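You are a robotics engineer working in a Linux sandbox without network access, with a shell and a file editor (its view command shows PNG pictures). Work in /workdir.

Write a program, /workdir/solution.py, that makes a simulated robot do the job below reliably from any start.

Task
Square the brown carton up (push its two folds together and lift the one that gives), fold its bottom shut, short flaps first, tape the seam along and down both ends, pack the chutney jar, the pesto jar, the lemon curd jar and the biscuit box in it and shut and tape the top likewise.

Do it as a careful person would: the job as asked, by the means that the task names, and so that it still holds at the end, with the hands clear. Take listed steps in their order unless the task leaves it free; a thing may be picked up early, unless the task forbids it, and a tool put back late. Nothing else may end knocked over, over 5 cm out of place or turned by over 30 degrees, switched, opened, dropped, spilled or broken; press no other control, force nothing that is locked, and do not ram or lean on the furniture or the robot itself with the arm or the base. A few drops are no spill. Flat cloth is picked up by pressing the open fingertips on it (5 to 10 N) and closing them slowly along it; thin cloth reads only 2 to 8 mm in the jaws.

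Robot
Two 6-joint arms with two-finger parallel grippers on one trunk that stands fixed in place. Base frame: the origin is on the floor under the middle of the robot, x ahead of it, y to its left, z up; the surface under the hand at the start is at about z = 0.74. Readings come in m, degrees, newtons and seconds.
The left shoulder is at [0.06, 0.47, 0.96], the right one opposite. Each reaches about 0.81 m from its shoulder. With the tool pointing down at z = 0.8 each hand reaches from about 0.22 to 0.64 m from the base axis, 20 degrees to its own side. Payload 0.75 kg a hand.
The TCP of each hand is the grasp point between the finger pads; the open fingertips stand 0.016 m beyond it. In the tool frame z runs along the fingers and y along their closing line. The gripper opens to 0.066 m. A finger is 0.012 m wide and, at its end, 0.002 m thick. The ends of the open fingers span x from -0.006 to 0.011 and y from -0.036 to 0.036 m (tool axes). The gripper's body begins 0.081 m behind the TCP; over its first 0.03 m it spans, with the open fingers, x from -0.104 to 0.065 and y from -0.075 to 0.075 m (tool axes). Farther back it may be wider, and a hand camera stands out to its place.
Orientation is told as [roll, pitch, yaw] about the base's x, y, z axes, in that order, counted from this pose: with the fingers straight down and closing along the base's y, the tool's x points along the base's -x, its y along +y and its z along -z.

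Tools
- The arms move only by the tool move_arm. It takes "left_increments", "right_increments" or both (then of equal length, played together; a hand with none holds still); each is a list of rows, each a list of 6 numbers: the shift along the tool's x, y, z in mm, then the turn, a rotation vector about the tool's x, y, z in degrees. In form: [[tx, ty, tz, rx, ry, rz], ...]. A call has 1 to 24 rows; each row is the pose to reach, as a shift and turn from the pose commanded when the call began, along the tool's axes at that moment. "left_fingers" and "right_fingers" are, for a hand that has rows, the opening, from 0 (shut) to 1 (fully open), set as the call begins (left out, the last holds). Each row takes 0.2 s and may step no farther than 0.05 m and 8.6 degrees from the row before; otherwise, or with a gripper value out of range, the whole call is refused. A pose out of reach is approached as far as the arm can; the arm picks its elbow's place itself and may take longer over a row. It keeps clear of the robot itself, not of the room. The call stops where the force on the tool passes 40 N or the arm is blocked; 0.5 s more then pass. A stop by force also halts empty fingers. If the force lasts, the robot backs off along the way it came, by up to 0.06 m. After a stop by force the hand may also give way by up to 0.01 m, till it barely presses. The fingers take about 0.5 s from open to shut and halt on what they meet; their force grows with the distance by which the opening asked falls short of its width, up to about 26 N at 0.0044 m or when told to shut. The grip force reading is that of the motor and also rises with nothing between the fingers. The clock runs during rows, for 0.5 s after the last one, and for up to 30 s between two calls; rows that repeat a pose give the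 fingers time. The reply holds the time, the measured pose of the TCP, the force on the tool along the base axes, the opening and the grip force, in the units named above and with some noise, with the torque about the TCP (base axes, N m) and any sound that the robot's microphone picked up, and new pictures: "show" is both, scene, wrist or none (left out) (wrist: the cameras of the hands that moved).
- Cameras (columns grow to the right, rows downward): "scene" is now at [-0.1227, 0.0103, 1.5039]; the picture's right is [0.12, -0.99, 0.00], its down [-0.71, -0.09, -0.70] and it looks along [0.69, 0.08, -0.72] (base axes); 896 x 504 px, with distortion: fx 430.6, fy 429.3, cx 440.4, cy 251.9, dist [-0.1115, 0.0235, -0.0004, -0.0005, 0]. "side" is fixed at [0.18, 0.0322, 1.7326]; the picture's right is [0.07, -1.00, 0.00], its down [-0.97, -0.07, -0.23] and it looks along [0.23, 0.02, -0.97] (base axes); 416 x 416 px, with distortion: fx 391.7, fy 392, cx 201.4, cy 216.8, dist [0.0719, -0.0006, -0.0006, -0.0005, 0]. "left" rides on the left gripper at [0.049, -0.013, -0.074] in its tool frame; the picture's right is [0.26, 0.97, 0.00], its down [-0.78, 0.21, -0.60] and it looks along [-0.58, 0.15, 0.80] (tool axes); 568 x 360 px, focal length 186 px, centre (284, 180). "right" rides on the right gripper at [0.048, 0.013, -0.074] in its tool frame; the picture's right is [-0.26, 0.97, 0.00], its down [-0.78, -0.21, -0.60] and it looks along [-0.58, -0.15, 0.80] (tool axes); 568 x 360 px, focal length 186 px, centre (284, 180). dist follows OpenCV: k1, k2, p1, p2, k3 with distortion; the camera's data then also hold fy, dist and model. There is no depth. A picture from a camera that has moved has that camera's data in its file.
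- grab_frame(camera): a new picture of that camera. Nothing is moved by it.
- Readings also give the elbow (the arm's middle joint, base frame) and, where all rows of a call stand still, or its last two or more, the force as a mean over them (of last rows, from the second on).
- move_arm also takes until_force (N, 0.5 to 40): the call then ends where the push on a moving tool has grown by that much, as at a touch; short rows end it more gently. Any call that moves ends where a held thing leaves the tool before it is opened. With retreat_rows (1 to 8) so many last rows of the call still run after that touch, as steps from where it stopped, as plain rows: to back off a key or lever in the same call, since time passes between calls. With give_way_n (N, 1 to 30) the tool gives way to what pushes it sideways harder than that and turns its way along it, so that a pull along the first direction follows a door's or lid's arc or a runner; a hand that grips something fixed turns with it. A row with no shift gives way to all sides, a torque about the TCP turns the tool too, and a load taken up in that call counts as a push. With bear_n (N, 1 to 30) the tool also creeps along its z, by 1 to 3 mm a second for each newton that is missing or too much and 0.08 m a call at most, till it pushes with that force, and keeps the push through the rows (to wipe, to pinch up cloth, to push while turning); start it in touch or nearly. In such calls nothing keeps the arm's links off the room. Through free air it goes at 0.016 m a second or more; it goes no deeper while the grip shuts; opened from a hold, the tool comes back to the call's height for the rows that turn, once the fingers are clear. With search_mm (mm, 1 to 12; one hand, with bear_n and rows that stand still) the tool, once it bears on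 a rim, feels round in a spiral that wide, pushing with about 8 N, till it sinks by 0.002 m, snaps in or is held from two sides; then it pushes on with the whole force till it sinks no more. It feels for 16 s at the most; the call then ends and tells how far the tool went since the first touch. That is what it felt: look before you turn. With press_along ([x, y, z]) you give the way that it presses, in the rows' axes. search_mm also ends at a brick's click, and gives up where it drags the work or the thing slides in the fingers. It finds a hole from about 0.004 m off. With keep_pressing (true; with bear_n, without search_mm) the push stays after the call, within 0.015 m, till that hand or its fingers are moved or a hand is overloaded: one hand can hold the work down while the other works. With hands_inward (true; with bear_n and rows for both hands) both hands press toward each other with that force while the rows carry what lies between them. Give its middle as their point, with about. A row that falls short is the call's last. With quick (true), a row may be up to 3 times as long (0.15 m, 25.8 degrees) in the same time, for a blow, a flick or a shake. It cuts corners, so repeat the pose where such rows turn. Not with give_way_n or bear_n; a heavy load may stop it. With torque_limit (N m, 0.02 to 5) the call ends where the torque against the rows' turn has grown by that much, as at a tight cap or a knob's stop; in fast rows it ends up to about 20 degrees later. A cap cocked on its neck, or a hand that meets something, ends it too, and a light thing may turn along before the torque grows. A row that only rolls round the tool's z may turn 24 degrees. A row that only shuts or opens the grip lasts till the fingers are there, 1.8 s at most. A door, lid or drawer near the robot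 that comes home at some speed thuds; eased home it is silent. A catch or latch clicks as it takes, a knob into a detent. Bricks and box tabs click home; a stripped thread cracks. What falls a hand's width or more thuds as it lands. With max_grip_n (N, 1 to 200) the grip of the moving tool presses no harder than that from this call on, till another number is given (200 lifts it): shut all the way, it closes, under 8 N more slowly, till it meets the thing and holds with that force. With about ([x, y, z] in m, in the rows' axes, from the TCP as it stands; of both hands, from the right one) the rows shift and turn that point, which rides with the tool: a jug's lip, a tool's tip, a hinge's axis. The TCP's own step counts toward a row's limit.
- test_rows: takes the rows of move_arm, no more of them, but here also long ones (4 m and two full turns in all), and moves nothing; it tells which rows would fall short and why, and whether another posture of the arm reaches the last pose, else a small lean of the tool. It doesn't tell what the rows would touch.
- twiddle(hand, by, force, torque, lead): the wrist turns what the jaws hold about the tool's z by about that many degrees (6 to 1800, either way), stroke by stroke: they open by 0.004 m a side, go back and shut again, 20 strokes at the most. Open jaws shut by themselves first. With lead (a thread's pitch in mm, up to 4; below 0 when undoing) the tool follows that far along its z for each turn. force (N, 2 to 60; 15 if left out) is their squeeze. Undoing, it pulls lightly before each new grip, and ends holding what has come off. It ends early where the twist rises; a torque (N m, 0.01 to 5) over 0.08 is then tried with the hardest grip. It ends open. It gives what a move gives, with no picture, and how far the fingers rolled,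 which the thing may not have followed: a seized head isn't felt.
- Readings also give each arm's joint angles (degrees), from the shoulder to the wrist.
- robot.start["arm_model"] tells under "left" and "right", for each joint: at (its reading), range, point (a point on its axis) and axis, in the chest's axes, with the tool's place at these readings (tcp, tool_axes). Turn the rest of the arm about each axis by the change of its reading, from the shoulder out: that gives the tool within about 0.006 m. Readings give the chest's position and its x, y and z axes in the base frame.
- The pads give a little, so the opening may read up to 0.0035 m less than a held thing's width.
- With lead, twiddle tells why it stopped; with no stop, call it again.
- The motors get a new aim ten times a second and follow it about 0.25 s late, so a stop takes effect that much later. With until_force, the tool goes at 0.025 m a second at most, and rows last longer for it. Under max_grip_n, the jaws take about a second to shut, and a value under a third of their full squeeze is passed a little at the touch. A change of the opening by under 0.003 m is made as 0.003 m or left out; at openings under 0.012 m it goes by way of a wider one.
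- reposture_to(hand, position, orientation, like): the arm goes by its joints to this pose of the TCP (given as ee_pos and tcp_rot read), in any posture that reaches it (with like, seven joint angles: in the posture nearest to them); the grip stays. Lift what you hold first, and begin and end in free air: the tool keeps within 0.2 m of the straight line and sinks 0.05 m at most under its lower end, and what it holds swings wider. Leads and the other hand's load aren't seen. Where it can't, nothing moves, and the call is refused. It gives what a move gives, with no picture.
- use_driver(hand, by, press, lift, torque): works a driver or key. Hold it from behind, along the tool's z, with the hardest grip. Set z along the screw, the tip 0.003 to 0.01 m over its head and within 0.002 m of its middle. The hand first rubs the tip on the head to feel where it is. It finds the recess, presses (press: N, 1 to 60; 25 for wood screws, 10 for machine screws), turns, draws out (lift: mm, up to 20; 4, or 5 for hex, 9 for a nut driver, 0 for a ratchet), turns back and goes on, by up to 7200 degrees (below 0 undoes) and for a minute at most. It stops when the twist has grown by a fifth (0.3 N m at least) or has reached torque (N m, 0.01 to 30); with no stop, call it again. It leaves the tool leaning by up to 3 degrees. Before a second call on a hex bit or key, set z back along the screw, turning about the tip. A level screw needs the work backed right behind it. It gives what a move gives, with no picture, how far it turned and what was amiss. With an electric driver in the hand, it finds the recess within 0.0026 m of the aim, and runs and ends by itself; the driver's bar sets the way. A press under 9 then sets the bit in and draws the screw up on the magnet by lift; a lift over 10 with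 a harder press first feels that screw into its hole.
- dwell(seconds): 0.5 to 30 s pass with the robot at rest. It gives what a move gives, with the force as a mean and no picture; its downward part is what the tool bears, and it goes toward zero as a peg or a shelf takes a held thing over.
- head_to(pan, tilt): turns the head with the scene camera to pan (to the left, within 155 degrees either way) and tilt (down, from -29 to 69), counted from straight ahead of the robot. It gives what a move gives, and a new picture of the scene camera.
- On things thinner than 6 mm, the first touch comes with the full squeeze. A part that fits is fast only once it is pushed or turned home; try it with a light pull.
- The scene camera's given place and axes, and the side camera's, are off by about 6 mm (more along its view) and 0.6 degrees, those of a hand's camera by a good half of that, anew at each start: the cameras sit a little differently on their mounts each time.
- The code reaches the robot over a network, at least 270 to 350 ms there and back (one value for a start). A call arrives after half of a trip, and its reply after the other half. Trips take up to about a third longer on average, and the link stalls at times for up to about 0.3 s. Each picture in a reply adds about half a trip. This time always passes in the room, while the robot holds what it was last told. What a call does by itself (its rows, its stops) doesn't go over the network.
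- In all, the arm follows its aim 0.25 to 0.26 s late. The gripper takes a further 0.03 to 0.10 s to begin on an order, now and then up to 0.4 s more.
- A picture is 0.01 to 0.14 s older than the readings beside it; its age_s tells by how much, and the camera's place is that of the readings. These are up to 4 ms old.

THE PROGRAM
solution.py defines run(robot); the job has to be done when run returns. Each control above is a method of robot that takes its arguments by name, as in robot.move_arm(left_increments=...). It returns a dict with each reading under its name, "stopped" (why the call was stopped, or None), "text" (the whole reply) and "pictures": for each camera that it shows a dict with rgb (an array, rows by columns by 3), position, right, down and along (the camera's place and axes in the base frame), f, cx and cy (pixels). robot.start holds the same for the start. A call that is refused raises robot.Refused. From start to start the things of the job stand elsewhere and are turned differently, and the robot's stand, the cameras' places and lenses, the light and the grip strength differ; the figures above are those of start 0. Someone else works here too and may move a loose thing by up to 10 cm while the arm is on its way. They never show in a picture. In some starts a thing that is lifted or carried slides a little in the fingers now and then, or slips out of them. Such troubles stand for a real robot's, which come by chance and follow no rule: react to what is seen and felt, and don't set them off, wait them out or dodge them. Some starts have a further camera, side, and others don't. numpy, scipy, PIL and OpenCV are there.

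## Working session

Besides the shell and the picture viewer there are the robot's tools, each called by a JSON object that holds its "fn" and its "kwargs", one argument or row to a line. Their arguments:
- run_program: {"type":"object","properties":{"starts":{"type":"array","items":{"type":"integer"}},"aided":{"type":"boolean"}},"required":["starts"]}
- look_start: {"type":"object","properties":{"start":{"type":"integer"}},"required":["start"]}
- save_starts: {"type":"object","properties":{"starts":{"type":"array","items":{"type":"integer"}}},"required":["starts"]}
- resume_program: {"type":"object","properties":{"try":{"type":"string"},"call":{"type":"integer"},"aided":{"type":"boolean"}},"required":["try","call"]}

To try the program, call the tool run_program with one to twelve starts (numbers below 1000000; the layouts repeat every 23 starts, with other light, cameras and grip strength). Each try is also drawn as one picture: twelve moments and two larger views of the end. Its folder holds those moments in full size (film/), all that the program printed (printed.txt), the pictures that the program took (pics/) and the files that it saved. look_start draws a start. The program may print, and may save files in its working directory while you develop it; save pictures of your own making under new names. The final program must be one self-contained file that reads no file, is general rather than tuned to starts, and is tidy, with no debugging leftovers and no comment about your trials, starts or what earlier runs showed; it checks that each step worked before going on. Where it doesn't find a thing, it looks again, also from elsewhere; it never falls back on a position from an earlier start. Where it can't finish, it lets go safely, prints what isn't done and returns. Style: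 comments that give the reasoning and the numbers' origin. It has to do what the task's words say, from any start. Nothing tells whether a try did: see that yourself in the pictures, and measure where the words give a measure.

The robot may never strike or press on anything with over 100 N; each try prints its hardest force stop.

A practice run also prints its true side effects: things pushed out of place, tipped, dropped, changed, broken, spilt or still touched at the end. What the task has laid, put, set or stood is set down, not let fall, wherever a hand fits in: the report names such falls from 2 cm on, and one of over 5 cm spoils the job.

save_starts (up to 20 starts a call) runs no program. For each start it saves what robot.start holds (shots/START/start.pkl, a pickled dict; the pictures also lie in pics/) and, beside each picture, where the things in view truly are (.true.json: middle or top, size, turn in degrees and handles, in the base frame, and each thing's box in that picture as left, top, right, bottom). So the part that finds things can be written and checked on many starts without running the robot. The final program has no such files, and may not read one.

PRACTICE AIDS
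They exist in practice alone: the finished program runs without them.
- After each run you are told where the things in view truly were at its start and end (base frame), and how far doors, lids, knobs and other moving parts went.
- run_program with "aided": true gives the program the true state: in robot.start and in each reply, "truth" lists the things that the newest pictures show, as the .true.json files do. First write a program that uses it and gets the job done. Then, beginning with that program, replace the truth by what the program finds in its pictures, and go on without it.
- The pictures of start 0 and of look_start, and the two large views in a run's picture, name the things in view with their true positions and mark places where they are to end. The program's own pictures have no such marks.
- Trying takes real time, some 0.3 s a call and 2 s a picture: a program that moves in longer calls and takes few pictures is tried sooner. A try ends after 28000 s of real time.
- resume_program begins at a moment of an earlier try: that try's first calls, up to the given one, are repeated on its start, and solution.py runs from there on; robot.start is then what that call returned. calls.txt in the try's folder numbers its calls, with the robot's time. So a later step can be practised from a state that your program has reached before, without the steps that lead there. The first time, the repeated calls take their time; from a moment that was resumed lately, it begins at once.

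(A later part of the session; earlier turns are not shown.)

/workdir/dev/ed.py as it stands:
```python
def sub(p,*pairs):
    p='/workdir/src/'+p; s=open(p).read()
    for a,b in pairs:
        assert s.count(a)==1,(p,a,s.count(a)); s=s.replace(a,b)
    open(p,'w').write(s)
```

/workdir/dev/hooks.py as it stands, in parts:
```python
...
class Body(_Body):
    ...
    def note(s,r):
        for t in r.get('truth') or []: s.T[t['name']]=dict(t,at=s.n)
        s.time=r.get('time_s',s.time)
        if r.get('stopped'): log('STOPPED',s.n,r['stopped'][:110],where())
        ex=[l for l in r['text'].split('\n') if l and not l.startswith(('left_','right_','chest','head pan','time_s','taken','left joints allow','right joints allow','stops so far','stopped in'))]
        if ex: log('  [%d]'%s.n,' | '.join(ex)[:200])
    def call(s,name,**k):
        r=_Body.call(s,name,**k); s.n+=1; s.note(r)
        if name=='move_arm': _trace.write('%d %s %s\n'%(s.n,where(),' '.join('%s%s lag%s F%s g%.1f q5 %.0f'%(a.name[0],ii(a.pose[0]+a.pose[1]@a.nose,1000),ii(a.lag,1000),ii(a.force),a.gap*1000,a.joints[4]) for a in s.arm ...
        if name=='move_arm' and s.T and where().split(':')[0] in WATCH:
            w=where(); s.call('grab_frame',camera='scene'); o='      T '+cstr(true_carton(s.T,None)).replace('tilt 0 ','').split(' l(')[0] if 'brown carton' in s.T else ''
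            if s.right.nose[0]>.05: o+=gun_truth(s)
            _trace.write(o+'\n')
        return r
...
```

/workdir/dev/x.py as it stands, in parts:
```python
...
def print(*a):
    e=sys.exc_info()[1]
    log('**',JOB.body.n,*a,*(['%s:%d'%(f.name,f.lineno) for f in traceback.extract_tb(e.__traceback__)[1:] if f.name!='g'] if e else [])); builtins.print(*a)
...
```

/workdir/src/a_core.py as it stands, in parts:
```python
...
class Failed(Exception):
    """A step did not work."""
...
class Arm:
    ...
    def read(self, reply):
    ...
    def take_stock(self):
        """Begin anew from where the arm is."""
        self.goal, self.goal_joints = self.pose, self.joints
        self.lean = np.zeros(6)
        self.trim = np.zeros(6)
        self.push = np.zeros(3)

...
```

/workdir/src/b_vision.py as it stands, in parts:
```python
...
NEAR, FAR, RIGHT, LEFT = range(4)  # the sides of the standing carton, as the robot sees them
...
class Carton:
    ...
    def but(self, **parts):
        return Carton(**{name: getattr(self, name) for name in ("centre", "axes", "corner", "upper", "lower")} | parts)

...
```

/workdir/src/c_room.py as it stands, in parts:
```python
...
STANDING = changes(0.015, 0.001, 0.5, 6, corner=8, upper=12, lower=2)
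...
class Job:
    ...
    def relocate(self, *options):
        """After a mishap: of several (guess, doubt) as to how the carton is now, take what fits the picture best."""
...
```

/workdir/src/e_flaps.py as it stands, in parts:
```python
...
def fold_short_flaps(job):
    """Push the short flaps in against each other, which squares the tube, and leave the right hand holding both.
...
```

```bash
cd /workdir && cat src/d_square.py src/z_run.py
```

```text
# ----------------------------------------------------------------------------
# Squaring the carton.  It comes flat with its bottom flaps toward the robot.  `origin` is on the table under
# the middle of its lower long wall, and `across` runs from its left fold to its right one.
# ----------------------------------------------------------------------------
def flat_frame(carton):
    return flat(carton.wall(LEFT)[0]) + Z * TABLE, unit(flat(carton.along))


def footprint(origin, across, spare=0.0):
    up = np.cross(Z, across) * (HEIGHT / 2 + FLAP)
    start, end = origin - across * LENGTH / 2, origin + across * (LENGTH / 2 + WIDTH + spare)
    return rim(np.array([start - up, start + up, end + up, end - up]))


def corner_at(point, toward, tilt):
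    """The shut, leaning hand with the upper corner of its 12 mm wide fingertips at `point`."""
    axes = leaning(toward, tilt)
    return tips_at(point + axes[:, 0] * 0.006, axes)


def beside_folds(body, origin, across, gap, height):
    """The push only buckles the carton where it acts on the creases themselves, 3.5 and 9 mm above the table.

    A fingertip that stands on the table meets them with its upper corner when it leans by 15 and by 42 degrees.
    """
    return {body.left: corner_at(origin - across * (LENGTH / 2 + gap) + Z * (height + 0.003), across, 15),
            body.right: corner_at(origin + across * (LENGTH / 2 + WIDTH + gap) + Z * (height + 0.008), -across, 42)}


def in_fold(crease, across, angle):
    """The right hand with its fingertip's corner in the notch of the fold, which turns half as fast as the
    wall that rises from `crease`; and the way from there to the other fold.
    """
    wall = turn(np.cross(across, Z), angle) @ across * WIDTH
    return corner_at(crease + wall, -across, np.interp(angle, (20, 50, 90), (42, 25, 3))), -unit(across * LENGTH + wall)


def opening(stop, crease, across):
    """Left pose, right pose, way to push and the tube, stage by stage; the left fingertips begin at `stop`.

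    The creases spring back by 50 degrees, so the tube is opened to 80 to stay open at 30.  The rising left
    wall would meet the left hand's camera: that hand leans away, a little sideways to keep its wrist bent.
    Meanwhile the tube is handed to the right, so that it does not lean over the tray, and turned to where
    the right wrist stays bent when it takes the flap.  It trails the fingertips by some 15 mm.
    """
    for angle, aside, lean, share in ((46, 0.01, 15, 0), (50, 0.04, 22, 0.5), (62, 0.06, 33, 1), (82, 0.07, 42, 1),
                                      (62, 0.06, 33, 1), (48, 0.05, 22, 1), (32, 0.04, 15, 1)):
        swing = turn(Z, (-72 - bearing(across)) * share)
        way, tips = swing @ across, stop + across * aside
        axes = tool_axes(way * np.tan(np.radians(lean)) + np.cross(way, Z) * (lean - 15) / 90 - Z, -way)
        there = tips + swing @ (crease - stop)
        yield tips_at(tips, axes), *in_fold(there, way, angle), lying(there - way * (LENGTH / 2 + 0.015), way, 28)


def roof_grasp(carton, back, lift, dip):
    """The right hand at the lying tube's upper bottom flap, its fingers `dip` degrees below level.

    Dipped like the forearm, by about 50 degrees, they swerve to the right to keep the wrist bent.
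    """
    across = unit(flat(carton.along))
    up = np.cross(Z, across)
    point = carton.crease(RIGHT)[0] + across * 0.02 - up * (0.05 + back) + Z * lift
    return point, turn(Z, np.interp(dip, (30, 50), (0, -22))) @ tool_axes(turn(across, -dip) @ up, across)


# There is no room behind the flap for a straight way in: the lower finger swings under its edge.
ROOF_WAY = (0.035, 0.03, 50), (0.018, 0.005, 40), (0, 0, 28)


def squaring_place(job):
    """Where, between tray and tape gun, the hands have the most room for squaring the carton."""
    body, obstacles = job.body, job.obstacles()

    def margins(origin, across):
        outline = footprint(origin, across)
        yield min(distance(outline, obstacles), 0.64 - outline[:, 0].max(), origin[0] - across[0] * 0.12 - job.edge)
        for arm, pose in beside_folds(body, origin, across, 0.018, 0).items():
            yield leeway(arm, pose, obstacles)
        stages = list(opening(origin - across * LENGTH / 2, origin + across * LENGTH / 2, across))
        for stage in ROOF_WAY[-2:]:
            yield leeway(body.right, roof_grasp(stages[-1][3], *stage), obstacles)
        for pose, *_ in stages[3::3]:
            yield leeway(body.left, pose, obstacles) + 0.005

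    best = -1, None
    for x, y, yaw in itertools.product(np.arange(0.35, 0.47, 0.015), np.arange(-0.2, 0.04, 0.015), range(-105, -44, 5)):
        place, cost, merit = (vec(x, y, TABLE), heading(yaw)), 0.05 * np.hypot(x - 0.39, y + 0.1) + 0.0001 * abs(yaw + 70), 1
        for margin in margins(*place):
            merit = min(merit, min(margin, 0.03) - cost)
            if merit < best[0]:
                break
        else:
            best = merit, place
    return best[1]


def pads(spots, origin, across, height=0.0):
    """The open hands on {arm: (across, up)} of the flat carton.  Fingertips only grip within 15 degrees of upright."""
    poses = {}
    for arm, (right, up) in spots.items():
        spot = origin + across * right + np.cross(Z, across) * up + Z * height
        poses[arm] = tips_at(spot, leaning(unit(flat(spot - arm.shoulder)), 12 if arm.name == "left" else 4))
    return poses


def plan_drag(job, start, goal):
    """Where the hands press on the flat carton, and the way they slide it by, between the tray and the tape gun."""
    body, obstacles = job.body, job.obstacles()
    farthest = max(0.64, footprint(*start)[:, 0].max()) + 0.01
    choices = [{body.left: (-0.055, up), body.right: (0.19, 0)} for up in (0, -0.04, -0.08, 0.04, 0.08)]

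    def clearance(frame):
        outline = footprint(*frame)
        return min(distance(outline, obstacles), farthest - outline[:, 0].max(), 0.02)

    def reach(spots, frame):
        return min(leeway(arm, pose, obstacles) for arm, pose in pads(spots, *frame, 0.02).items())

    def route(bulge, late):
        """Poses about the carton's middle, with a bulge in the way and the turn made early or late."""
        ends = [origin + across * WIDTH / 2 for origin, across in (start, goal)]
        for share in np.linspace(0, 1, 9):
            across = heading(bearing(start[1]) + wrap(bearing(goal[1]) - bearing(start[1])) * share ** late)
            yield ends[0] + (ends[1] - ends[0]) * share + bulge * np.sin(share * np.pi) - across * WIDTH / 2, across

    ways = [list(route(vec(x, y, 0), late)) for x in (0, -0.03) for y in (0, 0.03, -0.03) for late in (1, 0.4, 2.5)]
    for way, spots in itertools.product(sorted(ways, key=lambda way: -sum(map(clearance, way))), choices):
        if all(reach(spots, frame) > 0.005 for frame in way):
            return spots, way
    # One hand cannot turn the carton; it only brings it to where the other one reaches.
    frames = [(start[0] + vec(x, y, 0), start[1]) for x in np.arange(0.02, -0.15, -0.02) for y in np.arange(-0.02, 0.2, 0.02)]
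    end = max(frames, key=lambda frame: min(clearance(frame), frame[0][0] - job.edge - 0.04,
                                            max(reach(spots, frame) for spots in choices[::2]))
              - 0.02 * np.linalg.norm(frame[0] - goal[0]))
    return {body.right: (WIDTH / 2, 0)}, [start, end]


def drag_flat(job, goal, tolerance):
    """Slide the flat carton under the fingertips till no point of it is farther from its goal than `tolerance`."""
    body = job.body
    for _ in range(8):
        start = flat_frame(job.locate(FLAT))
        if np.linalg.norm(footprint(*start) - footprint(*goal), axis=1).max() < tolerance:
            return
        hands, way = plan_drag(job, start, goal)
        body.travel(pads(hands, *start, 0.11), fingers=dict.fromkeys(hands, 1))
        body.place(pads(hands, *start, 0.035))
        if np.linalg.norm(flat_frame(job.locate(FLAT))[0] - start[0]) < 0.015:  # still where it was
            body.move(pads(hands, *start, 0.026))
            body.feel(dict.fromkeys(hands, -Z), 0.04, lag=0.0025, step=0.003)
            heights = {arm: arm.goal[0][2] - pose[0][2] for arm, pose in pads(hands, *start).items()}
            body.move({arm: [pads(hands, *frame, heights[arm])[arm] for frame in way[1:]] for arm in hands},
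                      step=0.012, swing=3)
            for _ in range(2):  # the soft arms trail by a centimetre and more
                body.move({arm: arm.shifted(flat(pose[0] - arm.pose[0])) for arm, pose in pads(hands, *way[-1]).items()},
                          step=0.012)
            body.move({arm: (arm.pose[0] + Z * 0.01, arm.goal[1]) for arm in hands})
            job.carton = lying(*way[-1])
        body.move({arm: arm.shifted(Z * 0.1) for arm in hands})
        body.travel(dict.fromkeys(hands, PARKED))
        tolerance += 0.002
    raise Failed("the flat carton does not follow the hands")


def pop_open(job, attempt):
    """Push the two folds together and lift the right one till the tube pops open, then open it wide.

    Each attempt pushes harder, and every other one a millimetre higher on the fold.  A tube that has once
    popped stays ajar.
    """
    body = job.body
    left, right = body.arms
    origin, across = flat_frame(job.carton)
    ajar = job.carton.corner if job.carton.corner > 7 else None

    def hands(height):
        poses = beside_folds(body, origin, across, 0.014, height)
        if ajar:
            poses[right] = in_fold(origin + across * (LENGTH / 2 + 0.014) + Z * (height - 0.004), across, ajar)[0]
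        return poses

    body.travel(hands(0.12), fingers={left: 0, right: 0})
    body.place(hands(0.03))
    if np.linalg.norm(flat_frame(job.locate(LYING))[0] - origin) > 0.006:
        return
    body.place(hands(0.01))
    body.feel({left: -Z} if ajar else {left: -Z, right: -Z}, 0.03, lag=0.003, step=0.003)
    body.move({left: (flat(left.goal[0]) + Z * (left.pose[0][2] - 0.004), left.goal[1]),
               right: (flat(right.goal[0]) + Z * (right.pose[0][2] + attempt % 2 * 0.001), right.goal[1])})
    if right.force[2] > 5:  # still pressed on the table, the leaning fingertips would dig in
        body.move({right: right.shifted(Z * 0.0005)})
    if not body.feel({right: -across}, 0.11, lag=0.006 if ajar else 0.014, step=0.007):  # the left arm yields by 3 cm
        return
    right.goal = right.pose[0], right.goal[1]
    crease = right.tips - right.goal[1][:, 0] * 0.006 - turn(np.cross(across, Z), ajar or 2) @ across * WIDTH
    # It buckles at 15 to 20 N.  At 44 degrees the fold of a carton that is still flat lies 23 mm outside the arc.
    most = 0.056 * STIFFNESS[0] / np.linalg.norm(flat(right.tips - right.shoulder)) ** 2  # 60 mm of lag count as blocked
    for angle, force in ((2, 6), (6, 12), (10, 18), (14, 21), (21, 12), (32, 7), (44, 6))[5 if ajar else 0:]:
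        pose, way = in_fold(crease, across, angle)
        body.move({right: pose}, push={right: way * min(force * (1 + attempt / 20), most)}, step=0.01, rest=1)
        if abs(right.lag @ across) > 0.012:
            body.move({right: in_fold(crease + across * 0.012, across, ajar or 2)[0]}, push={right: 0 * Z}, step=0.01)
            return
    job.carton = job.carton.changed(changes(corner=12))
    # Pushed along the table, the left fingertips would dig in.
    body.move({left: (left.pose[0] + Z * 0.005, left.goal[1])})
    for stop, pose, way, job.carton in opening(left.goal[0] + left.goal[1][:, 2] * TIP, crease, across):
        body.move({left: stop, right: pose}, push={right: way * 6}, step=0.012, swing=4)
    body.move({}, push={right: 0 * Z})


def open_tube(job):
    """From the flat carton to a tube that lies open by about 30 degrees."""
    body = job.body
    left, right = body.arms
    place = squaring_place(job)
    for attempt in range(6):
        if job.locate(LYING).corner > 23:
            return
        if job.carton.corner < 7:
            body.travel({right: PARKED})
            job.carton = lying(*flat_frame(job.carton))
            drag_flat(job, place, 0.014)
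        with contextlib.suppress(Stopped):
            pop_open(job, attempt)
        across = flat_frame(job.carton)[1]
        body.move({right: [right.shifted(across * 0.015), right.shifted(across * 0.015 + Z * 0.1)],
                   left: [left.shifted(Z * 0.03 - across * 0.015), left.shifted(Z * 0.15 - across * 0.03)]},
                  push={right: 0 * Z})
        body.travel({left: PARKED})
    raise Failed("the carton does not pop open")


def holds_card(arm):
    """A 3.5 mm board reads 2 to 4 mm in the jaws."""
    return 0.0013 < arm.gap < 0.007


def pinch(crease, outward, angle, back):
    """The hand that holds a flap by its free edge, `angle` degrees inward from upright."""
    flap = turn(np.cross(outward, Z), angle) @ Z
    return crease + flap * 0.05, tool_axes(-flap, back)


def long_flaps(body, place, yaw, corner, spreads=(0, 0)):
    """Both hands' poses on the long flaps of a tube that hangs 2 cm above `place`.

    They hold toward opposite corners, so that bringing them together squares the tube.
    """
    centre, along = place + Z * (FLAP + HEIGHT + 0.02), heading(yaw)
    side, half = np.cross(Z, along), heading(yaw + corner) * WIDTH / 2
    return {body.left: pinch(centre - half - along * 0.04, -side, -spreads[0], along),
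            body.right: pinch(centre + half + along * 0.02, side, -spreads[1], along)}


def push_ahead(job):
    """Push the lying tube on, by its upper flap's edge, till the hand fits between it and the robot's platform."""
    body, right, tube = job.body, job.body.right, job.carton
    for ahead in np.arange(0, 0.1, 0.004):
        if leeway(right, roof_grasp(tube.but(centre=tube.centre + X * ahead), *ROOF_WAY[-1]), NOTHING) > 0.006:
            break
    if ahead:
        across = unit(flat(tube.along))
        back = np.cross(across, Z)
        # The two fingers straddle the tube's centre of gravity, which is 66 mm left of the flap's middle.
        point, axes = tips_at(tube.crease(RIGHT)[0] + back * (FLAP + 0.02) - across * 0.055 - Z * 0.012, tool_axes(-Z, back))
        body.travel({right: (point + Z * 0.06, axes)}, fingers={right: 0.8})
        body.place({right: (point, axes)}, step=0.015)
        body.move({right: (point + X * (ahead + 0.022), axes)}, step=0.008)
        body.move({right: [right.shifted(back * 0.01), right.shifted(back * 0.01 + Z * 0.08)]}, step=0.015)
        job.carton = tube.but(centre=tube.centre + X * ahead)


def lift_tube(job, place):
    """Take the lying tube by its upper bottom flap and let it hang bottom up."""
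    body, right = job.body, job.body.right
    push_ahead(job)
    for _ in range(3):
        body.move({right: roof_grasp(job.carton, 0.03, 0.11, 75)}, fingers={right: 0.65})
        tube = job.locate(LYING)
        way = [roof_grasp(tube, *stage) for stage in ROOF_WAY]
        body.place({right: way[0]}, step=0.02, swing=4)
        body.place({right: way[1:]}, step=0.012, swing=4)
        body.grip({right: 0})
        if holds_card(right):
            break
        body.grip({right: 0.65})
        body.move({right: way[1::-1]}, step=0.012, swing=4)
    else:
        raise Failed("the right hand does not get hold of the tube's flap")
    job.aloft = right,
    # Turning about the level long edge keeps the tube's weight from shearing it.
    hung = long_flaps(body, place + vec(-0.035, -0.05, 0), -112, tube.corner)[right]
    body.place({right: [roof_grasp(tube, -0.01, 0.07, 32), roof_grasp(tube, -0.02, 0.135, 50),
                        roof_grasp(tube, -0.02, 0.18, 90), hung]}, step=0.015, swing=4)
    job.locate(HANGING, guess=tube.carried(roof_grasp(tube, 0, 0, 0), right.pose))


def lift_standing_tube(job, place):
    """Take a tube that already stands, but askew, by its right flap."""
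    body, right = job.body, job.body.right
    tube = take_flaps(job, {right: lambda carton: nip(carton, RIGHT, carton.upper[RIGHT], carton.along, 0, 0.02)})
    job.aloft, start = (right,), right.pose
    hung = long_flaps(body, place + vec(-0.02, -0.02, 0), np.interp(tube.corner, (30, 90), (-115, -155)), tube.corner)[right]
    body.place({right: [right.shifted(Z * 0.02), hung]}, step=0.012, swing=4)
    job.locate(HANGING, guess=tube.carried(start, right.pose))


def bend_square(job, place):
    """The left hand takes the other long flap, both bend the hanging tube square, and the right sets it down."""
    body, left = job.body, job.body.left
    for aside in (0.003, 0.009, -0.002):
        # Wider open or farther in, the inner finger would land on the short flap, which is 28 mm away.
        along = unit(flat(job.carton.along))
        outward = np.cross(along, Z)
        splay = min(job.carton.upper[LEFT], 0)  # once loosened, the flap stays out
        point, axes = pinch(job.carton.crease(LEFT)[0] - along * 0.04 + outward * aside, outward, splay, along)
        body.travel({left: backed((point + Y * 0.02, axes), 0.06)}, fingers={left: 0.42})
        body.place({left: backed((point, axes), 0.045)})
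        body.move({left: (point, axes)}, step=0.015)
        body.grip({left: 0})
        if holds_card(left) and left.lag[2] > -0.008:
            break
        body.grip({left: 0.42})
        body.move({left: backed(left.goal, 0.07)})
        job.locate(HANGING, left)
    else:
        raise Failed("the left hand does not get hold of the tube's flap")
    # The creases spring back by about 47 degrees: bent to their limit of 135 they leave the tube square.
    # A crease is stiff till it has once been bent by 20 degrees.  The left flap is loosened here, for a
    # push to fold it later; the right one stays stiff, for the short flaps to square the tube against.
    for x, y, yaw, corner, spreads in (
            (-0.025, -0.03, -135, 60, (5, 5)), (-0.015, 0, -160, 90, (20, 5)), (-0.015, 0.01, -178, 112, (40, 5)),
            (-0.015, 0.01, -180, 118, (68, 5)), (-0.015, 0.01, -177, 148, (52, 5)), (-0.015, 0.01, -175, 122, (30, 5)),
            (-0.025, 0.02, -172, 104, (-8, 6))):
        if corner > min(job.carton.corner, 89):
            body.move(long_flaps(body, place + vec(x, y, 0), yaw, corner, spreads), step=0.01, swing=4)
    body.grip({left: 0.7})
    body.move({left: left.shifted(Z * 0.05 + Y * 0.03)})
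    body.travel({left: PARKED})


def set_down(job, place):
    """The right hand, which holds the right long flap, stands the tube on `place`."""
    body, right = job.body, job.body.right
    over = long_flaps(body, place, bearing(TAPING), 90)[right]
    body.place({right: over}, step=0.01, swing=4)
    stood = standing(place, TAPING).but(upper=np.maximum(job.carton.upper, 0))
    tube = job.locate(HANGING, guess=stood.changed(changes(height=0.02)))
    body.move({right: right.shifted(flat(place - tube.centre) - Z * 0.008)}, step=0.01)
    body.feel({right: -Z}, 0.025, lag=0.002, step=0.003)
    job.aloft = ()
    body.grip({right: 0.7})
    body.move({right: right.shifted(Z * 0.06)})
    job.locate(STANDING, guess=stood.but(corner=tube.corner))


def sight_flat(job, view):
    """Seek the flat carton all over the table."""
    carton, shares = job.eyes.fit(view.search(lying(vec(0.46, -0.08, 0), -Y), 120, 60), FLAT, [view])
    job.carton = carton if shares[0] > 0.6 else None
    return job.carton


def get_ready(job):
    """Find the things, bring the flat carton between the hands and calibrate on it."""
    body = job.body
    for arm in body.arms:
        body.reposture(arm, ASIDE)
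    body.call("head_to", pan=-5, tilt=52)  # the head then stays, so that its camera's calibration holds
    job.survey()
    job.seek("carton", lambda view: sight_flat(job, view), body.right, vec(0.45, -0.15, 0))
    drag_flat(job, squaring_place(job), 0.04)
    calibrate(job)
    job.survey()


def bottom_up(job):
    """The carton as it is to stand while its bottom is shut."""
    return standing(job.free_place(0.365, -0.09, TAPING, 0.08, 0.03), TAPING)


def astray(carton, goal):
    return max(np.linalg.norm(flat(carton.crease(end)[0] - goal.crease(end)[0])) for end in (NEAR, FAR))


def square_up(job):
    """Make a square tube of the carton and stand it bottom up."""
    place = flat(bottom_up(job).centre) + Z * TABLE
    bending = vec(0.345, place[1] + 0.01, TABLE)
    if job.carton.up[2] < 0.5:
        open_tube(job)
        lift_tube(job, bending)
    else:
        lift_standing_tube(job, bending)
    if job.carton.upper[FAR] < 30:  # folded short flaps would be in the way
        bend_square(job, bending)
    set_down(job, place)
    if abs(job.carton.corner - 90) > 15:
        raise Failed("the tube does not stay square")


# ----------------------------------------------------------------------------
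# The job.
# ----------------------------------------------------------------------------
def let_go(job):
    """Set down whatever is held, and bring the hands clear."""
    body = job.body
    left, right = body.arms
    for arm in body.arms:
        arm.take_stock()
        arm.lost = True  # an overloaded arm gives way without saying so
    if job.aloft:
        arms, job.aloft = job.aloft, ()
        body.feel(dict.fromkeys(arms, -Z), 0.12, lag=0.005)
    if job.carried:
        put_back(job)
    gun = job.gun_home and holds_gun(right)
    if gun:
        side = job.carton.side
        body.move({right: [right.shifted(Z * 0.05 + side * 0.05), right.shifted(Z * 0.09 + side * 0.18)]}, step=0.012)
    else:
        right.nose, right.load = Z * TIP, (0.0, Z)
    free = [left] if gun else body.arms
    body.move({}, fingers={arm: 0.5 if holds_card(arm) else min(arm.gap / 0.066, 1) for arm in free}, rest=3)
    low = [arm for arm in free if arm.tips[2] < 1.0]
    if low:
        body.move({arm: [backed(arm.goal, 0.03), (flat(backed(arm.goal, 0.05)[0]) + Z * 1.02, arm.goal[1])] for arm in low},
                  step=0.015)
    for arm in free:
        body.travel({arm: PARKED})
    if gun:
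        return_gun(job)


def look_again(job, stage):
    """Find out what a mishap has made of the carton."""
    carton = job.carton
    if stage is square_up:
        upright = standing(carton.centre, unit(flat(carton.along)))
        job.relocate(*((lying(*flat_frame(carton), corner), LYING) for corner in (2, 28)),
                     *((upright.but(corner=corner), STANDING) for corner in (30, 60, 85)))
    elif stage is turn_over:
        job.relocate((carton, TAPED))
    elif stage is not get_ready:
        # Seen edge on, a long flap hardly shows: only those angles are tried that it can have sprung back to.
        sprung = np.minimum(carton.upper[2:], carton.upper[2:] * 0.55)
        options = carton.upper, (50, 50, *sprung), (85, 85, *sprung), (*carton.upper[:2], -22, -22), -22
        job.relocate(*((carton.but(upper=upper), STANDING) for upper in options))


STAGES = ((get_ready, "finding the things"), (square_up, "squaring the carton up"),
          (seal, "shutting and taping the bottom"), (turn_over, "turning the carton upright"),
          (spread_flaps, "spreading the top flaps"), (pack, "packing"), (seal, "shutting and taping the top"))
TRIES = 6


def see_through(job, stage, name):
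    """Do a stage, beginning it anew after a mishap.  Tells whether it is done."""
    mishaps = Failed, job.body.robot.Refused, ValueError, cv2.error  # the last two where a picture gives nothing to fit
    for attempt in range(TRIES):
        try:
            if attempt:
                look_again(job, stage)
            stage(job)
            return True
        except mishaps as mishap:
            print(f"While {name}: {mishap}.")
        for _ in range(TRIES):
            with contextlib.suppress(*mishaps):
                let_go(job)
                break
    return False


def run(robot):
    job = Job(robot)
    for index, (stage, name) in enumerate(STAGES):
        if not see_through(job, stage, name):
            print("Not done: " + ", ".join(name for _, name in STAGES[index:]) + ".")
            return
    print("The carton is packed, shut and taped.")
```

```bash
cd /workdir && cat src/e_flaps.py; sed -n '/^def seal/,$p' src/f_tape.py; sed -n '/def relocate/,/^    def [a-z]*(/p' src/c_room.py; grep -n "^STANDING\|^HELD\|^HANGING\|^TAPED\|^LYING\|^FLAT" -A1 src/*.py
```

```text
# ----------------------------------------------------------------------------
# Folding the upper flaps.  They spring back to half their angle, and the empty carton slides at 0.5 N, so a
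# hand always holds what is folded and takes up the other one's push.
# ----------------------------------------------------------------------------
def squared(carton):
    """The standing carton, exactly level and square."""
    along = unit(flat(carton.along))
    return carton.but(axes=np.column_stack([along, np.cross(Z, along), Z]), corner=90.0)


def on_flap(carton, side, angle, radius, clear=0.0):
    """The point `clear` off the outer face of a flap that is bent by `angle`, `radius` from its crease."""
    crease, outward = carton.crease(side)
    return crease + turn(np.cross(outward, Z), angle) @ (Z * radius + outward * clear)


def against(carton, side, angle):
    """The direction that folds this flap further."""
    return on_flap(carton, side, angle, 0, -1) - carton.crease(side)[0]


def nip(carton, side, angle, back, tilt, offset):
    """The hand that pinches a flap, leaning by `tilt` in its plane toward `back`, where its camera is."""
    flap = on_flap(carton, side, angle, 1) - carton.crease(side)[0]
    s, c = np.sin(np.radians(tilt)), np.cos(np.radians(tilt))
    return tips_at(on_flap(carton, side, angle, 0.034) + back * offset, tool_axes(-flap * c - back * s, back * c - flap * s))


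def backed(pose, by):
    return pose[0] - pose[1][:, 2] * by, pose[1]


def check_unmoved(job, doubt):
    """With the hands poised over it, see that nobody has moved the carton while they were on their way."""
    before = job.carton
    if np.linalg.norm(job.locate(doubt).crease(NEAR)[0] - before.crease(NEAR)[0]) > 0.008:
        raise Failed("the carton has been moved")


def take_flaps(job, holds):
    """Pinch flaps with {arm: function that gives its pose on a carton}.  Returns the carton as last seen."""
    body = job.body
    for _ in range(3):
        for arm, hold in holds.items():
            body.travel({arm: backed(hold(job.carton), 0.07)}, fingers={arm: 0.8})
        carton = job.locate(STANDING)
        body.place({arm: backed(hold(carton), 0.05) for arm, hold in holds.items()})
        body.move({arm: hold(carton) for arm, hold in holds.items()}, step=0.015)
        body.grip(dict.fromkeys(holds, 0))
        if all(map(holds_card, holds)):
            return carton
        leave_flaps(body, *holds)
    raise Failed("the hands do not get hold of the flaps")


def leave_flaps(body, *arms):
    body.grip(dict.fromkeys(arms, 0.7))
    body.move({arm: backed(arm.goal, 0.06) for arm in arms})


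def loosen(job, side):
    """Bend a bottom flap in a pinch: a short one in, the right one out, away from the left hand.

    A crease that has never been bent takes 7 N, and such a push would shear the open tube or slide it away.
    """
    body, right = job.body, job.body.right

    def hold(carton, angle=None):
        lean = (carton.along, -12, -0.02) if side == RIGHT else (np.cross(Z, carton.wall(NEAR)[1]), 15, -0.015)
        return nip(carton, side, carton.upper[side] if angle is None else angle, *lean)

    if job.carton.lower.min() < 45 and job.carton.upper[side] < 30:
        carton = take_flaps(job, {right: hold})
        angles = (-10, -20, -31, -42, -28, -15) if side == RIGHT else (10, 20, 31, 42, 33, 25)
        body.move({right: [hold(carton, angle) for angle in angles]}, step=0.01, swing=4)
        leave_flaps(body, right)
        job.carton.upper[side] = angles[-1] * 0.7
        job.locate(STANDING)


def on_short_flaps(body, carton, angle, reach):
    """Each hand's pose and its way to push: the left one's shut tips, which lead, on the near flap, and one of
    the right one's open fingers on the far flap, in the end `reach` from its crease.
    """
    lead = np.clip(1.2 * angle, angle, 92)
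    near = on_flap(carton, NEAR, lead, np.interp(lead, (-42, -15, 30), (0.07, 0.06, 0.05)), 0.005)
    far = on_flap(carton, FAR, angle, np.interp(angle, (-42, -15, 45, 60), (0.066, 0.058, 0.058, reach)))
    poses = {body.left: tips_at(near, leaning(-carton.along, np.interp(lead, (-25, 30, 60, 90), (65, 40, 40, 50)))),
             body.right: tips_at(far + carton.axes @ vec(0.0345, 0.018, 0.002), tool_axes(-Z, carton.side))}
    return poses, {body.left: against(carton, NEAR, lead), body.right: against(carton, FAR, angle)}


def push_short_flaps(body, carton, angle, reach):
    """Push both short flaps from `angle` on.  Tells whether they lie level.

    In a tube that is not quite square their corners wedge against the long flaps.  That would square the
    tube, did the push not pin it to the table: so wherever the push passes some 15 N, the hands let up.
    """
    jams = 0
    while jams < 4:
        poses, ways = on_short_flaps(body, carton, angle, reach)
        body.move(poses, push={arm: way * 4 for arm, way in ways.items()}, step=0.01)
        if any(arm.lag @ way > 0.013 for arm, way in ways.items()):
            body.move({arm: (arm.pose[0] - way * 0.002, arm.goal[1]) for arm, way in ways.items()},
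                      push=dict.fromkeys(ways, 0 * Z), step=0.015)
            angle, jams = min(angle + 3, 88), jams + 1
        elif angle < 88:
            angle = min(angle + (18 if angle < 30 else 10), 88)
        else:
            return True
    return False


def fold_short_flaps(job):
    """Push the short flaps in against each other, which squares the tube, and leave the right hand holding both.

    Their edges end up 50 mm apart, and its open fingers span 70: it has to be within 5 mm of the middle,
    and 10 mm or more right of the seam, to leave the left flap room.
    """
    body = job.body
    left, right = body.arms
    carton = first = squared(job.locate(STANDING))
    reach = 0.066
    angle = min(*carton.upper[:2], 45) - 14
    poses = on_short_flaps(body, carton, angle, reach)[0]
    for arm in (right, left):
        body.travel({arm: (poses[arm][0] + Z * 0.05, poses[arm][1])}, fingers={arm: arm is right})
    check_unmoved(job, STANDING)
    for tolerance in (0.004, 0.004, 0.005, 0.006, 0.006):
        body.place(on_short_flaps(body, carton, angle, reach)[0], step=0.015)
        if push_short_flaps(body, carton, angle + 18, reach):
            carton = squared(job.locate(HELD, guess=carton.but(upper=(100, 90, *carton.upper[2:]))))
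            miss = (carton.mouth - right.tips) @ carton.along
            if max(abs(miss), 0.014 + (carton.mouth - right.tips) @ carton.side) < tolerance:
                break
            way_back, sprung, reach = (72, 56, 40), (52, 48), np.clip(reach + miss / 2, 0.06, 0.07)
        else:
            way_back, sprung = (56, 35, 14), (30, 35)
        # The fingers do not slide on the flaps but drag the carton, so they have to let go to be set anew.
        stages = [on_short_flaps(body, carton, stage, reach)[0] for stage in way_back]
        body.move({arm: [poses[arm] for poses in stages] for arm in body.arms},
                  push=dict.fromkeys(body.arms, 0 * Z), step=0.012)
        carton, angle = squared(job.locate(STANDING, guess=carton.but(upper=(*sprung, *carton.upper[2:])))), way_back[-1]
        if abs(job.carton.corner - 90) > 11 or astray(carton, first) > 0.05:
            raise Failed("the tube gives way as its short flaps are pushed")
    else:
        raise Failed("the short flaps do not come to rest under the right hand")
    a = carton.along
    body.move({left: [left.shifted(Z * 0.03 + a * 0.02), left.shifted(Z * 0.11 + a * 0.08)]}, push={left: 0 * Z})
    body.move({right: right.shifted(-Z * 0.003)}, push={right: -Z * 5})
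    body.move({left: left.shifted(Y * 0.12 + Z * 0.04)})
    body.travel({left: PARKED})
    job.carton.upper[:2] = 90


def push_flap(job, arm, side, hand, stages):
    """Fold a long flap through stages of angle and force.  The fingertips' lag tells when it jams."""
    for angle, force in stages:
        way = against(job.carton, side, angle)
        job.body.move({arm: hand(angle)}, push={arm: way * force}, step=0.01)
        if arm.lag @ way > 0.022:
            raise Failed("a long flap jams")
        job.carton.upper[side] = np.clip(angle, job.carton.upper[side], 90)


def check_shut(job, arm):
    """Fingertips that press on shut flaps are 7 mm over the short flaps' creases, and up to 8 more as they lean."""
    if not 0 < arm.tips[2] - job.carton.mouth[2] < 0.019:
        raise Failed("a long flap does not lie flat")


def fold_left_flap(job):
    """Half shut, the left flap keeps the short ones down, and the right hand can leave from under it.

    That has to wait till the flap all but meets its fingers: on a steeper one the push would slide the carton away.
    """
    body = job.body
    left, right = body.arms
    carton = squared(job.locate(HELD))
    a, s = carton.along, carton.side

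    def hand(angle):
        lean = np.clip(142 - angle, 50, 78)  # low, to pass under the right hand; turned, to reach farther
        return tips_at(on_flap(carton, LEFT, angle, np.interp(angle, (-48, -20), (0.07, 0.063)), 0.004),
                       tool_axes(leaning(turn(Z, 16) @ s, lean)[:, 2], a))

    first = min(carton.upper[LEFT], -8) - 22
    point, axes = hand(first)
    body.travel({left: (point + Z * 0.05 - s * 0.03, axes)}, fingers={left: 0})
    body.place({left: hand(first)})
    last = np.interp((right.tips - carton.mouth) @ s, (0.005, 0.016), (52, 64))
    push_flap(job, left, LEFT, hand, ((-20, 3), (-5, 3), (5, 3), (15, 3), (25, 3), (35, 3), (45, 4), (last - 6, 4), (last, 4)))
    if (job.locate(HELD).centre - carton.centre) @ s > 0.012:
        raise Failed("the left flap jams, and the carton slides")
    # Pressed harder sideways than down, the carton would shoot away as the right hand lets go.
    body.move({left: left.shifted(-s * np.clip(left.lag @ (s + Z) - 0.002, 0, 0.008))})
    body.move({right: right.shifted(Z * 0.1 + s * 0.02)}, push={right: 0 * Z})
    push_flap(job, left, LEFT, hand, ((75, 4), (90, 4), (97, 6)))  # from 10 N on, shut fingertips pierce the card
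    check_shut(job, left)


def fold_right_flap(job):
    body, right = job.body, job.body.right
    body.move({right: right.shifted(job.carton.side * 0.08 + Z * 0.02)})
    loosen(job, RIGHT)
    carton = squared(job.locate(HELD))
    a, s = carton.along, carton.side

    def hand(angle):
        axes = turn(s, -12) @ turn(a, -np.interp(angle, (-45, -15, 12), (55, 48, 30))) @ tool_axes(-Z, a)
        return tips_at(on_flap(carton, RIGHT, angle, np.interp(angle, (-45, -15), (0.07, 0.06)), 0.004) - a * 0.03, axes)

    first = min(carton.upper[RIGHT], 0) - 16
    point, axes = hand(first)
    body.travel({right: (point + Z * 0.05, axes)}, fingers={right: 0})
    body.place({right: hand(first)}, step=0.015)
    push_flap(job, right, RIGHT, hand, [(angle, 4) for angle in range(-15, 46, 15) if angle > first + 5])
    if (carton.centre - job.locate(HELD).centre) @ s > 0.015:
        job.carton.upper[RIGHT] = 0
        raise Failed("the right flap jams, and the carton slides")
    push_flap(job, right, RIGHT, hand, ((60, 4), (75, 4), (90, 4), (94, 6)))
    check_shut(job, right)


def is_shut(carton):
    """Left alone, long flaps that no tape holds spring up to 55 degrees at the most."""
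    return carton.upper[2:].min() > 75


def hold_seam(job):
    """The left hand lets its flap spring up and comes down on it again, open, astride the seam's near end."""
    body = job.body
    left, right = body.arms
    carton = squared(job.locate(HELD))
    a, s = carton.along, carton.side

    def hand(angle, radius, roll=12):
        axes = turn(a, roll) @ leaning(-a, 35)  # rolled, so that the left finger comes down first
        to_middle = axes[:, 1] * np.sign(axes[:, 1] @ s) * 0.034  # from that finger
        return tips_at(on_flap(carton, LEFT, angle, radius, 0.005) + a * 0.062 + to_middle, axes)

    if left.push.any():
        body.move({left: [left.shifted(Z * 0.03 - s * 0.005), left.shifted(Z * 0.07 - s * 0.04)]},
                  push={left: 0 * Z}, step=0.012)
        body.move({left: left.shifted(Z * 0.03 + a * 0.04)}, fingers={left: 1})
    point, axes = hand(25, 0.055)
    body.travel({left: (point + Z * 0.03, axes)}, fingers={left: 1})
    body.place({left: hand(28, 0.055)}, step=0.015)
    body.move({left: [hand(50, 0.052), hand(70, 0.048), hand(88, 0.044)]}, push={left: -Z * 3}, step=0.01)
    body.move({left: hand(96, 0.042, 0)}, push={left: -Z * 9}, step=0.01)
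    if right.push.any():
        body.move({right: right.shifted(Z * 0.1 + s * 0.05)}, push={right: 0 * Z})
        body.move({right: right.shifted(Z * 0.05 + s * 0.05)}, fingers={right: 1})
    check_shut(job, left)
    if not is_shut(job.locate(HELD, guess=job.carton.but(upper=90))):
        raise Failed("the long flaps do not lie flat")


def fold_flaps(job):
    """Shut the upper end.  Long flaps that have been folded before keep the short ones down by themselves."""
    if job.carton.upper[2:].max() < 44:
        for side in (FAR, NEAR):
            loosen(job, side)
        fold_short_flaps(job)
    if not is_shut(job.carton):
        fold_left_flap(job)
        fold_right_flap(job)
    hold_seam(job)
def seal(job):
    """Fold the upper end shut and tape it, or do what is left of that after a mishap."""
    if job.gun_home:
        recover_gun(job)
    carton = job.locate(STANDING)
    if carton.lower.min() < 45:
        if carton.upper[RIGHT] < 25 and (abs(carton.corner - 90) > 15 or astray(carton, bottom_up(job)) > 0.035):
            square_up(job)
    elif carton.upper.max() < 10:
        draw_to(job, standing(job.free_place(0.34, -0.12, TAPING, 0.065, 0.03), TAPING, shut=True))
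    if not (is_shut(job.carton) and check_tape(job)):
        for step in (fold_flaps, take_gun, lay_tape, return_gun):
            step(job)
        if not check_tape(job):
            raise Failed("the tape does not cover the seam and both ends")
    job.passes = 0
    def relocate(self, *options):
        """After a mishap: of several (guess, doubt) as to how the carton is now, take what fits the picture best."""
        view = self.eyes.look()
        carton, shares = max((self.eyes.fit(start, doubt, [view], WIDE) for guess, doubt in options
                              for start in (guess, view.search(guess, 110, 50))), key=lambda fit: fit[1][0])
        if shares[0] < 0.6:
            raise Failed("the carton does not look as it should")
        self.carton = carton
        return carton

    def free_place(self, x, y, along, overhang, gap):
        """The place for the standing carton nearest to (x, y) that has its middle `overhang` behind the
        table's edge and keeps `gap` from the tray.
        """
        place = vec(max(x, self.edge + overhang), y, TABLE)
        corners = np.array(((1, 1), (1, -1), (-1, -1), (-1, 1))) @ (along * 0.104, np.cross(Z, along) * 0.079)
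        while distance(rim(place + corners), self.obstacles()) < gap and place[1] > -0.14:
            place -= Y * 0.005
        return place


# The seam's direction.  For taping, the right hand has to reach round both ends with the gun; for packing,
# the left hand has to reach down into the far corners.
TAPING, PACKING = heading(148), heading(160)

# Postures that look at the flat carton and between them move every joint widely: of some hundred such
# postures, the seven that leave the least doubt in the fingertips' place (0.8 mm).
VIEWPOINTS = {
    "left": ((43, 35, 85, 78, 55, -55), (43, 48, 42, 31, 88, -96), (81, 37, 70, -63, 69, -135), (79, 29, 96, -74, 55, -92),
             (77, 41, 60, -40, 76, 23), (76, 45, 44, -21, 86, 88), (32, 53, 51, 73, 81, 111)),
    "right": ((6, 34, 70, 53, 98, 117), (72, 47, 47, -28, 105, 54), (79, 19, 110, -68, 81, 14), (84, 34, 86, -56, 89, -108),
              (79, 37, 75, -54, 102, -144), (21, 36, 55, 28, 92, -160), (18, 22, 100, 55, 65, -20))}


def calibrate(job):
    """Use the flat carton as a target to find the joints' offsets and how the three cameras are mounted.

    As read, the fingertips are up to 15 mm and 6 degrees off; afterwards they agree with the pictures to 1 or 2 mm.
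    """
    body, eyes = job.body, job.eyes
    for _ in range(3):
        job.locate(FLAT)
        views = [eyes.look()]
        for arm in body.arms:
            for q in VIEWPOINTS[arm.name]:
                body.travel({arm: vec(*q)}, fingers={arm: 1}, rest=2)
                views.append(eyes.look(arm.name))
            body.travel({arm: PARKED})
        views.append(eyes.look())
        before = dict(eyes.errors)
        carton, shares = eyes.fit(lying(job.carton.wall(LEFT)[0], job.carton.along), changes(0.02, 0.0005, 0.1, 3), views,
                                  (36, 30, 20, 12, 8, 5, 4, 3, 3), learn=True)
        if min(shares[0], shares[-1]) > 0.7 and np.median(shares) > 0.7:
            job.carton = carton
            for arm in body.arms:
                arm.offsets = eyes.errors[arm.name][6:]
                body.reposture(arm, ASIDE)
            return
        eyes.errors = before  # the carton was moved meanwhile
    raise Failed("the cameras do not agree about the carton")
src/c_room.py:73:FLAT = changes(0.02, 0.003, 0.3, 5)
src/c_room.py:74:LYING = changes(0.02, 0.001, 0.5, 6, corner=12, upper=2, lower=2)
src/c_room.py:75:HANGING = changes(0.012, 0.005, 3, 3, corner=12, upper=3, lower=2)
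src/c_room.py:76:STANDING = changes(0.015, 0.001, 0.5, 6, corner=8, upper=12, lower=2)
src/c_room.py:77:HELD = changes(0.008, 0.001, 0.5, 4, corner=3, upper=10, lower=1)
src/c_room.py:78:TAPED = changes(0.015, 0.001, 0.5, 6, corner=1, upper=2, lower=2)
src/c_room.py-79-WIDE = 20, 14, 10, 7, 5, 4, 3  # how many pixels off an edge is sought, round by round, after a rough guess
```

```bash
cd /workdir && cat dev/u15.py; cat runs/143_start262/printed.txt 2>/dev/null | head -30; ls runs | tail -20; cat dev/tapes.py; cat dev/chk.py; cat dev/packed.py; cat /tmp/show.py
```

```text
WATCH=('push_short_flaps','fold_short_flaps','splay')
def splay(job,most):
    body, right = job.body, job.body.right
    hold=lambda carton,angle=None: nip(carton, RIGHT, carton.upper[RIGHT] if angle is None else angle, carton.along, -12, -0.02)
    carton = take_flaps(job, {right: hold})
    body.move({right: [hold(carton, a) for a in (-10,-20,most)]}, step=0.01, swing=4)
    body.move({right: [hold(carton, a) for a in (-15,-5)]}, step=0.01, swing=4)
    leave_flaps(body, right)
def run(robot):
    global JOB; JOB=job=Job(robot); job.restore('144_start262','fold_short_flaps'); b=job.body; b.T={}; b.note(robot.start)
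    b.call('dwell',seconds=.5)
    for a in b.arms: a.take_stock(); a.lost=True
    try: splay(job,-27); fold_short_flaps(job)
    except Failed as e: print(e)
    job.peek('end'); b.call('head_to',pan=150,tilt=-25)
While shutting and taping the bottom: the left arm cannot reach [ 0.222 -0.238  0.971].
While shutting and taping the bottom: the left hand does not get hold of the tube's flap.
While shutting and taping the bottom: the left hand does not get hold of the tube's flap.
While shutting and taping the bottom: the left hand does not get hold of the tube's flap.
While shutting and taping the bottom: the left hand does not get hold of the tube's flap.
While shutting and taping the bottom: the left hand does not get hold of the tube's flap.
Not done: shutting and taping the bottom, turning the carton upright, spreading the top flaps, packing, shutting and taping the top.
143_start254
143_start255
143_start256
143_start257
143_start258
143_start259
143_start260
143_start261
143_start262
143_start263
143_start264
143_start265
144_start258
144_start262
145_start262
146_start262
147_start262
148_start262
149_start262
150_start262
"""tapes.py RUN... -> v/m.png: the last check's scene and hand picture for bottom and top"""
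import sys,glob,os,json
from PIL import Image,ImageDraw
rows=[]
for run in sys.argv[1:]:
    d='/workdir/runs/'+run
    fs=sorted(glob.glob(d+'/pics/*.png'),key=lambda f:int(os.path.basename(f).split('_')[0]))
    ch=[]
    for i,f in enumerate(fs):
        if f.endswith('right.png') and i>25 and fs[i-1].endswith('scene.png') and fs[i-2].endswith('scene.png'):
            p=json.load(open(f[:-4]+'.json'))['position']
            if p[1]>-.36 and p[0]>.42: ch.append((p[2],fs[i-1],f))
    bottom=[c for c in ch if c[0]>1.0]; top=[c for c in ch if c[0]<=1.0]
    print(run,len(bottom),len(top),[round(c[0],2) for c in ch])
    row=Image.new('RGB',(1200,230))
    for k,cs in enumerate((bottom,top)):
        if not cs: continue
        _,s,h=cs[-1]
        row.paste(Image.open(s).convert('RGB').crop((350,170,590,354) if k==0 else (360,200,600,384)).resize((300,230),Image.LANCZOS),(k*600,0))
        row.paste(Image.open(h).convert('RGB').crop((215,150,489,360)).resize((300,230),Image.LANCZOS).point(lambda v:min(255,int(255*(v/255)**.7))),(k*600+300,0))
    ImageDraw.Draw(row).text((3,3),run,fill=(0,0,255)); rows.append(row)
W=Image.new('RGB',(1200,230*len(rows)))
for i,r in enumerate(rows): W.paste(r,(0,230*i))
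W.save('/workdir/v/m.png')
"""chk.py: collect the tape checks of runs -> /tmp/chk.pkl"""
exec(open('/workdir/dev/view.py').read())
out=[]
for d in sorted(glob.glob('/workdir/runs/1[2-9][0-9]_start*')):
    run=os.path.basename(d)
    if int(run[:3])<int(sys.argv[1]): continue
    fs=sorted(glob.glob(d+'/pics/*.png'),key=lambda f:int(os.path.basename(f).split('_')[0]))
    try: st=state(run); cal=True
    except Exception: st=dict(errors={c:np.zeros(12) for c in('scene','left','right')}); cal=False
    for i,f in enumerate(fs):
        if f.endswith('right.png') and i>25 and fs[i-1].endswith('scene.png') and fs[i-2].endswith('scene.png'):
            p=json.load(open(f[:-4]+'.json'))['position']
            if not(p[1]>-.36 and p[0]>.42): continue
            top=p[2]<1.02
            v=getview(run,fs[i-1],st); eyes=_Eyes(None); eyes.errors=st['errors']
            g=standing(vec(.36,-.11,0),TAPING,shut=top).but(upper=90)
            doubt=TAPED if cal else changes(.015,.006,.7,6,corner=1,upper=2,lower=2)
            c,sh=eyes.fit(v.search(g,60,20),doubt,[v],WIDE); c,sh=eyes.fit(c,doubt,[v])
            c=squared(c); a,s=c.along,c.side
            near,far=(c.lid+a*(LENGTH/2+BOARD)*k for k in(1,-1))
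            h=getview(run,f,st)
            out.append(dict(run=run,f=f,fs=fs[i-1],top=top,cal=cal,share=sh[0],carton=(c.centre,c.axes,c.corner,c.upper,c.lower),errors=st['errors'],
                near=v.strip(near+Z*.02,-Z,s,.12),far=h.strip(far+Z*.02,-Z,s,.12),seam=v.strip(far+a*BOARD,a,s,LENGTH)))
pickle.dump(out,open('/tmp/chk.pkl','wb')); print(len(out))
"""packed.py RUN... -> v/m.png: the first scene picture after the last left-hand picture (the packed, open carton)"""
import sys,glob,os
from PIL import Image,ImageDraw
ims=[]
for run in sys.argv[1:]:
    fs=sorted(glob.glob('/workdir/runs/'+run+'/pics/*.png'),key=lambda f:int(os.path.basename(f).split('_')[0]))
    i=max(i for i,f in enumerate(fs) if f.endswith('left.png') and not fs[min(i+1,len(fs)-1)].endswith('right.png'))
    im=Image.open(fs[min(i+2,len(fs)-1)]).convert('RGB').crop((290,170,590,420)); ImageDraw.Draw(im).text((3,3),run,fill=(0,0,255)); ims.append(im)
W=Image.new('RGB',(1200,250*((len(ims)+3)//4)))
for k,i in enumerate(ims): W.paste(i,(k%4*300,k//4*250))
W.save('/workdir/v/m.png')
import pickle,numpy as np,sys
from PIL import Image,ImageDraw
D=pickle.load(open('/tmp/chk.pkl','rb'))
def metric(colours):
    cells = colours.reshape(-1, 20, *colours.shape[1:])[:, 6:14].mean(1)
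    aside = abs(np.arange(cells.shape[1]) - cells.shape[1] // 2)
    return cells[:, (aside >= 8) & (aside <= 18)].mean(1) - cells[:, (aside >= 30) & (aside <= 42)].mean(1)
key=sys.argv[1]; top=int(sys.argv[2]); S=[(i,d) for i,d in enumerate(D) if d['top']==top]
C=11; W=Image.new('RGB',(C*143,(len(S)+C-1)//C*145))
for k,(i,d) in enumerate(S):
    im=Image.fromarray(np.clip((np.exp(d[key])-6)*1.5,0,255).astype('uint8')); x,y=k%C*143,k//C*145
    W.paste(im,(x,y+24)); dr=ImageDraw.Draw(W); m=metric(d[key][20:60]); m=m[:,0]-m[:,2]
    dr.text((x,y),'%d %s'%(i,d['run'].replace('start','')),fill='white'); dr.text((x,y+11),'%.2f %.2f'%tuple(m),fill='white' if m.min()>.15 else 'red')
    for r in(20,60): dr.line((x,y+24+r,x+8,y+24+r),fill='cyan')
W.save('/workdir/v/z.png')
```

```bash
cd /workdir && python3 - <<'E'
exec(open('/workdir/dev/ed.py').read())
sub('d_square.py',
('''def square_up(job):
''','''def is_square(carton):
    """A squared tube rests at 80 to 83 degrees.  Below 78 its short flaps wedge fast between the long ones."""
    return abs(carton.corner - 90) < 12


def square_up(job):
'''),
('''    if job.carton.upper[FAR] < 30:  # folded short flaps would be in the way
''','''    if job.carton.upper[FAR] < 30 or not is_square(job.carton):  # folded short flaps would be in the way
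'''),
('''    if abs(job.carton.corner - 90) > 15:
''','''    if not is_square(job.carton):
'''))
sub('e_flaps.py',('if abs(job.carton.corner - 90) > 11 or astray','if not is_square(job.carton) or astray'))
sub('f_tape.py',('(abs(carton.corner - 90) > 15 or astray','(not is_square(carton) or astray'))
sub('z_run.py',
('''        job.relocate(*((carton.but(upper=upper), STANDING) for upper in options))
''','''        guesses = [carton.but(upper=upper) for upper in options]
        if carton.lower.min() < 45:  # a tube that is open at both ends may have sheared
            guesses += [carton.but(corner=corner) for corner in (55, 75)]
        job.relocate(*((guess, STANDING) for guess in guesses))
'''))
E
cat > dev/u16.py <<'E'
WATCH=('push_short_flaps','fold_short_flaps','bend_square','set_down')
LAST=3
_run=run
def first(job):
    b=job.body; b.T={}; b.note(b.robot.start); b.call('dwell',seconds=.5)
    for a in b.arms: a.take_stock(); a.lost=True
    fold_short_flaps(job); raise Failed('went through')
def run(robot): _run(robot,resume=('144_start262','fold_short_flaps',2,[first]))
E
./mk.sh dev/x.py dev/u16.py
python3 - <<'E'
import pickle,glob,os
for d in sorted(glob.glob('/workdir/runs/1[2-4][0-9]_start*'))[:3]:
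    print(d,os.listdir(d)[:12])
E
```

```text
/workdir/runs/120_start62 ['log.txt', 'film', 'hist.pkl', 'calls.txt', 'solution.py', 'fits.pkl', 'trace.txt', 'printed.txt', 'pics', 'film.png']
/workdir/runs/121_start62 ['log.txt', 'film', 'hist.pkl', 'calls.txt', 'solution.py', 'fits.pkl', 'trace.txt', 'printed.txt', 'pics', 'film.png']
/workdir/runs/122_start10 ['log.txt', 'film', 'hist.pkl', 'calls.txt', 'solution.py', 'fits.pkl', 'trace.txt', 'printed.txt', 'pics', 'film.png']
```

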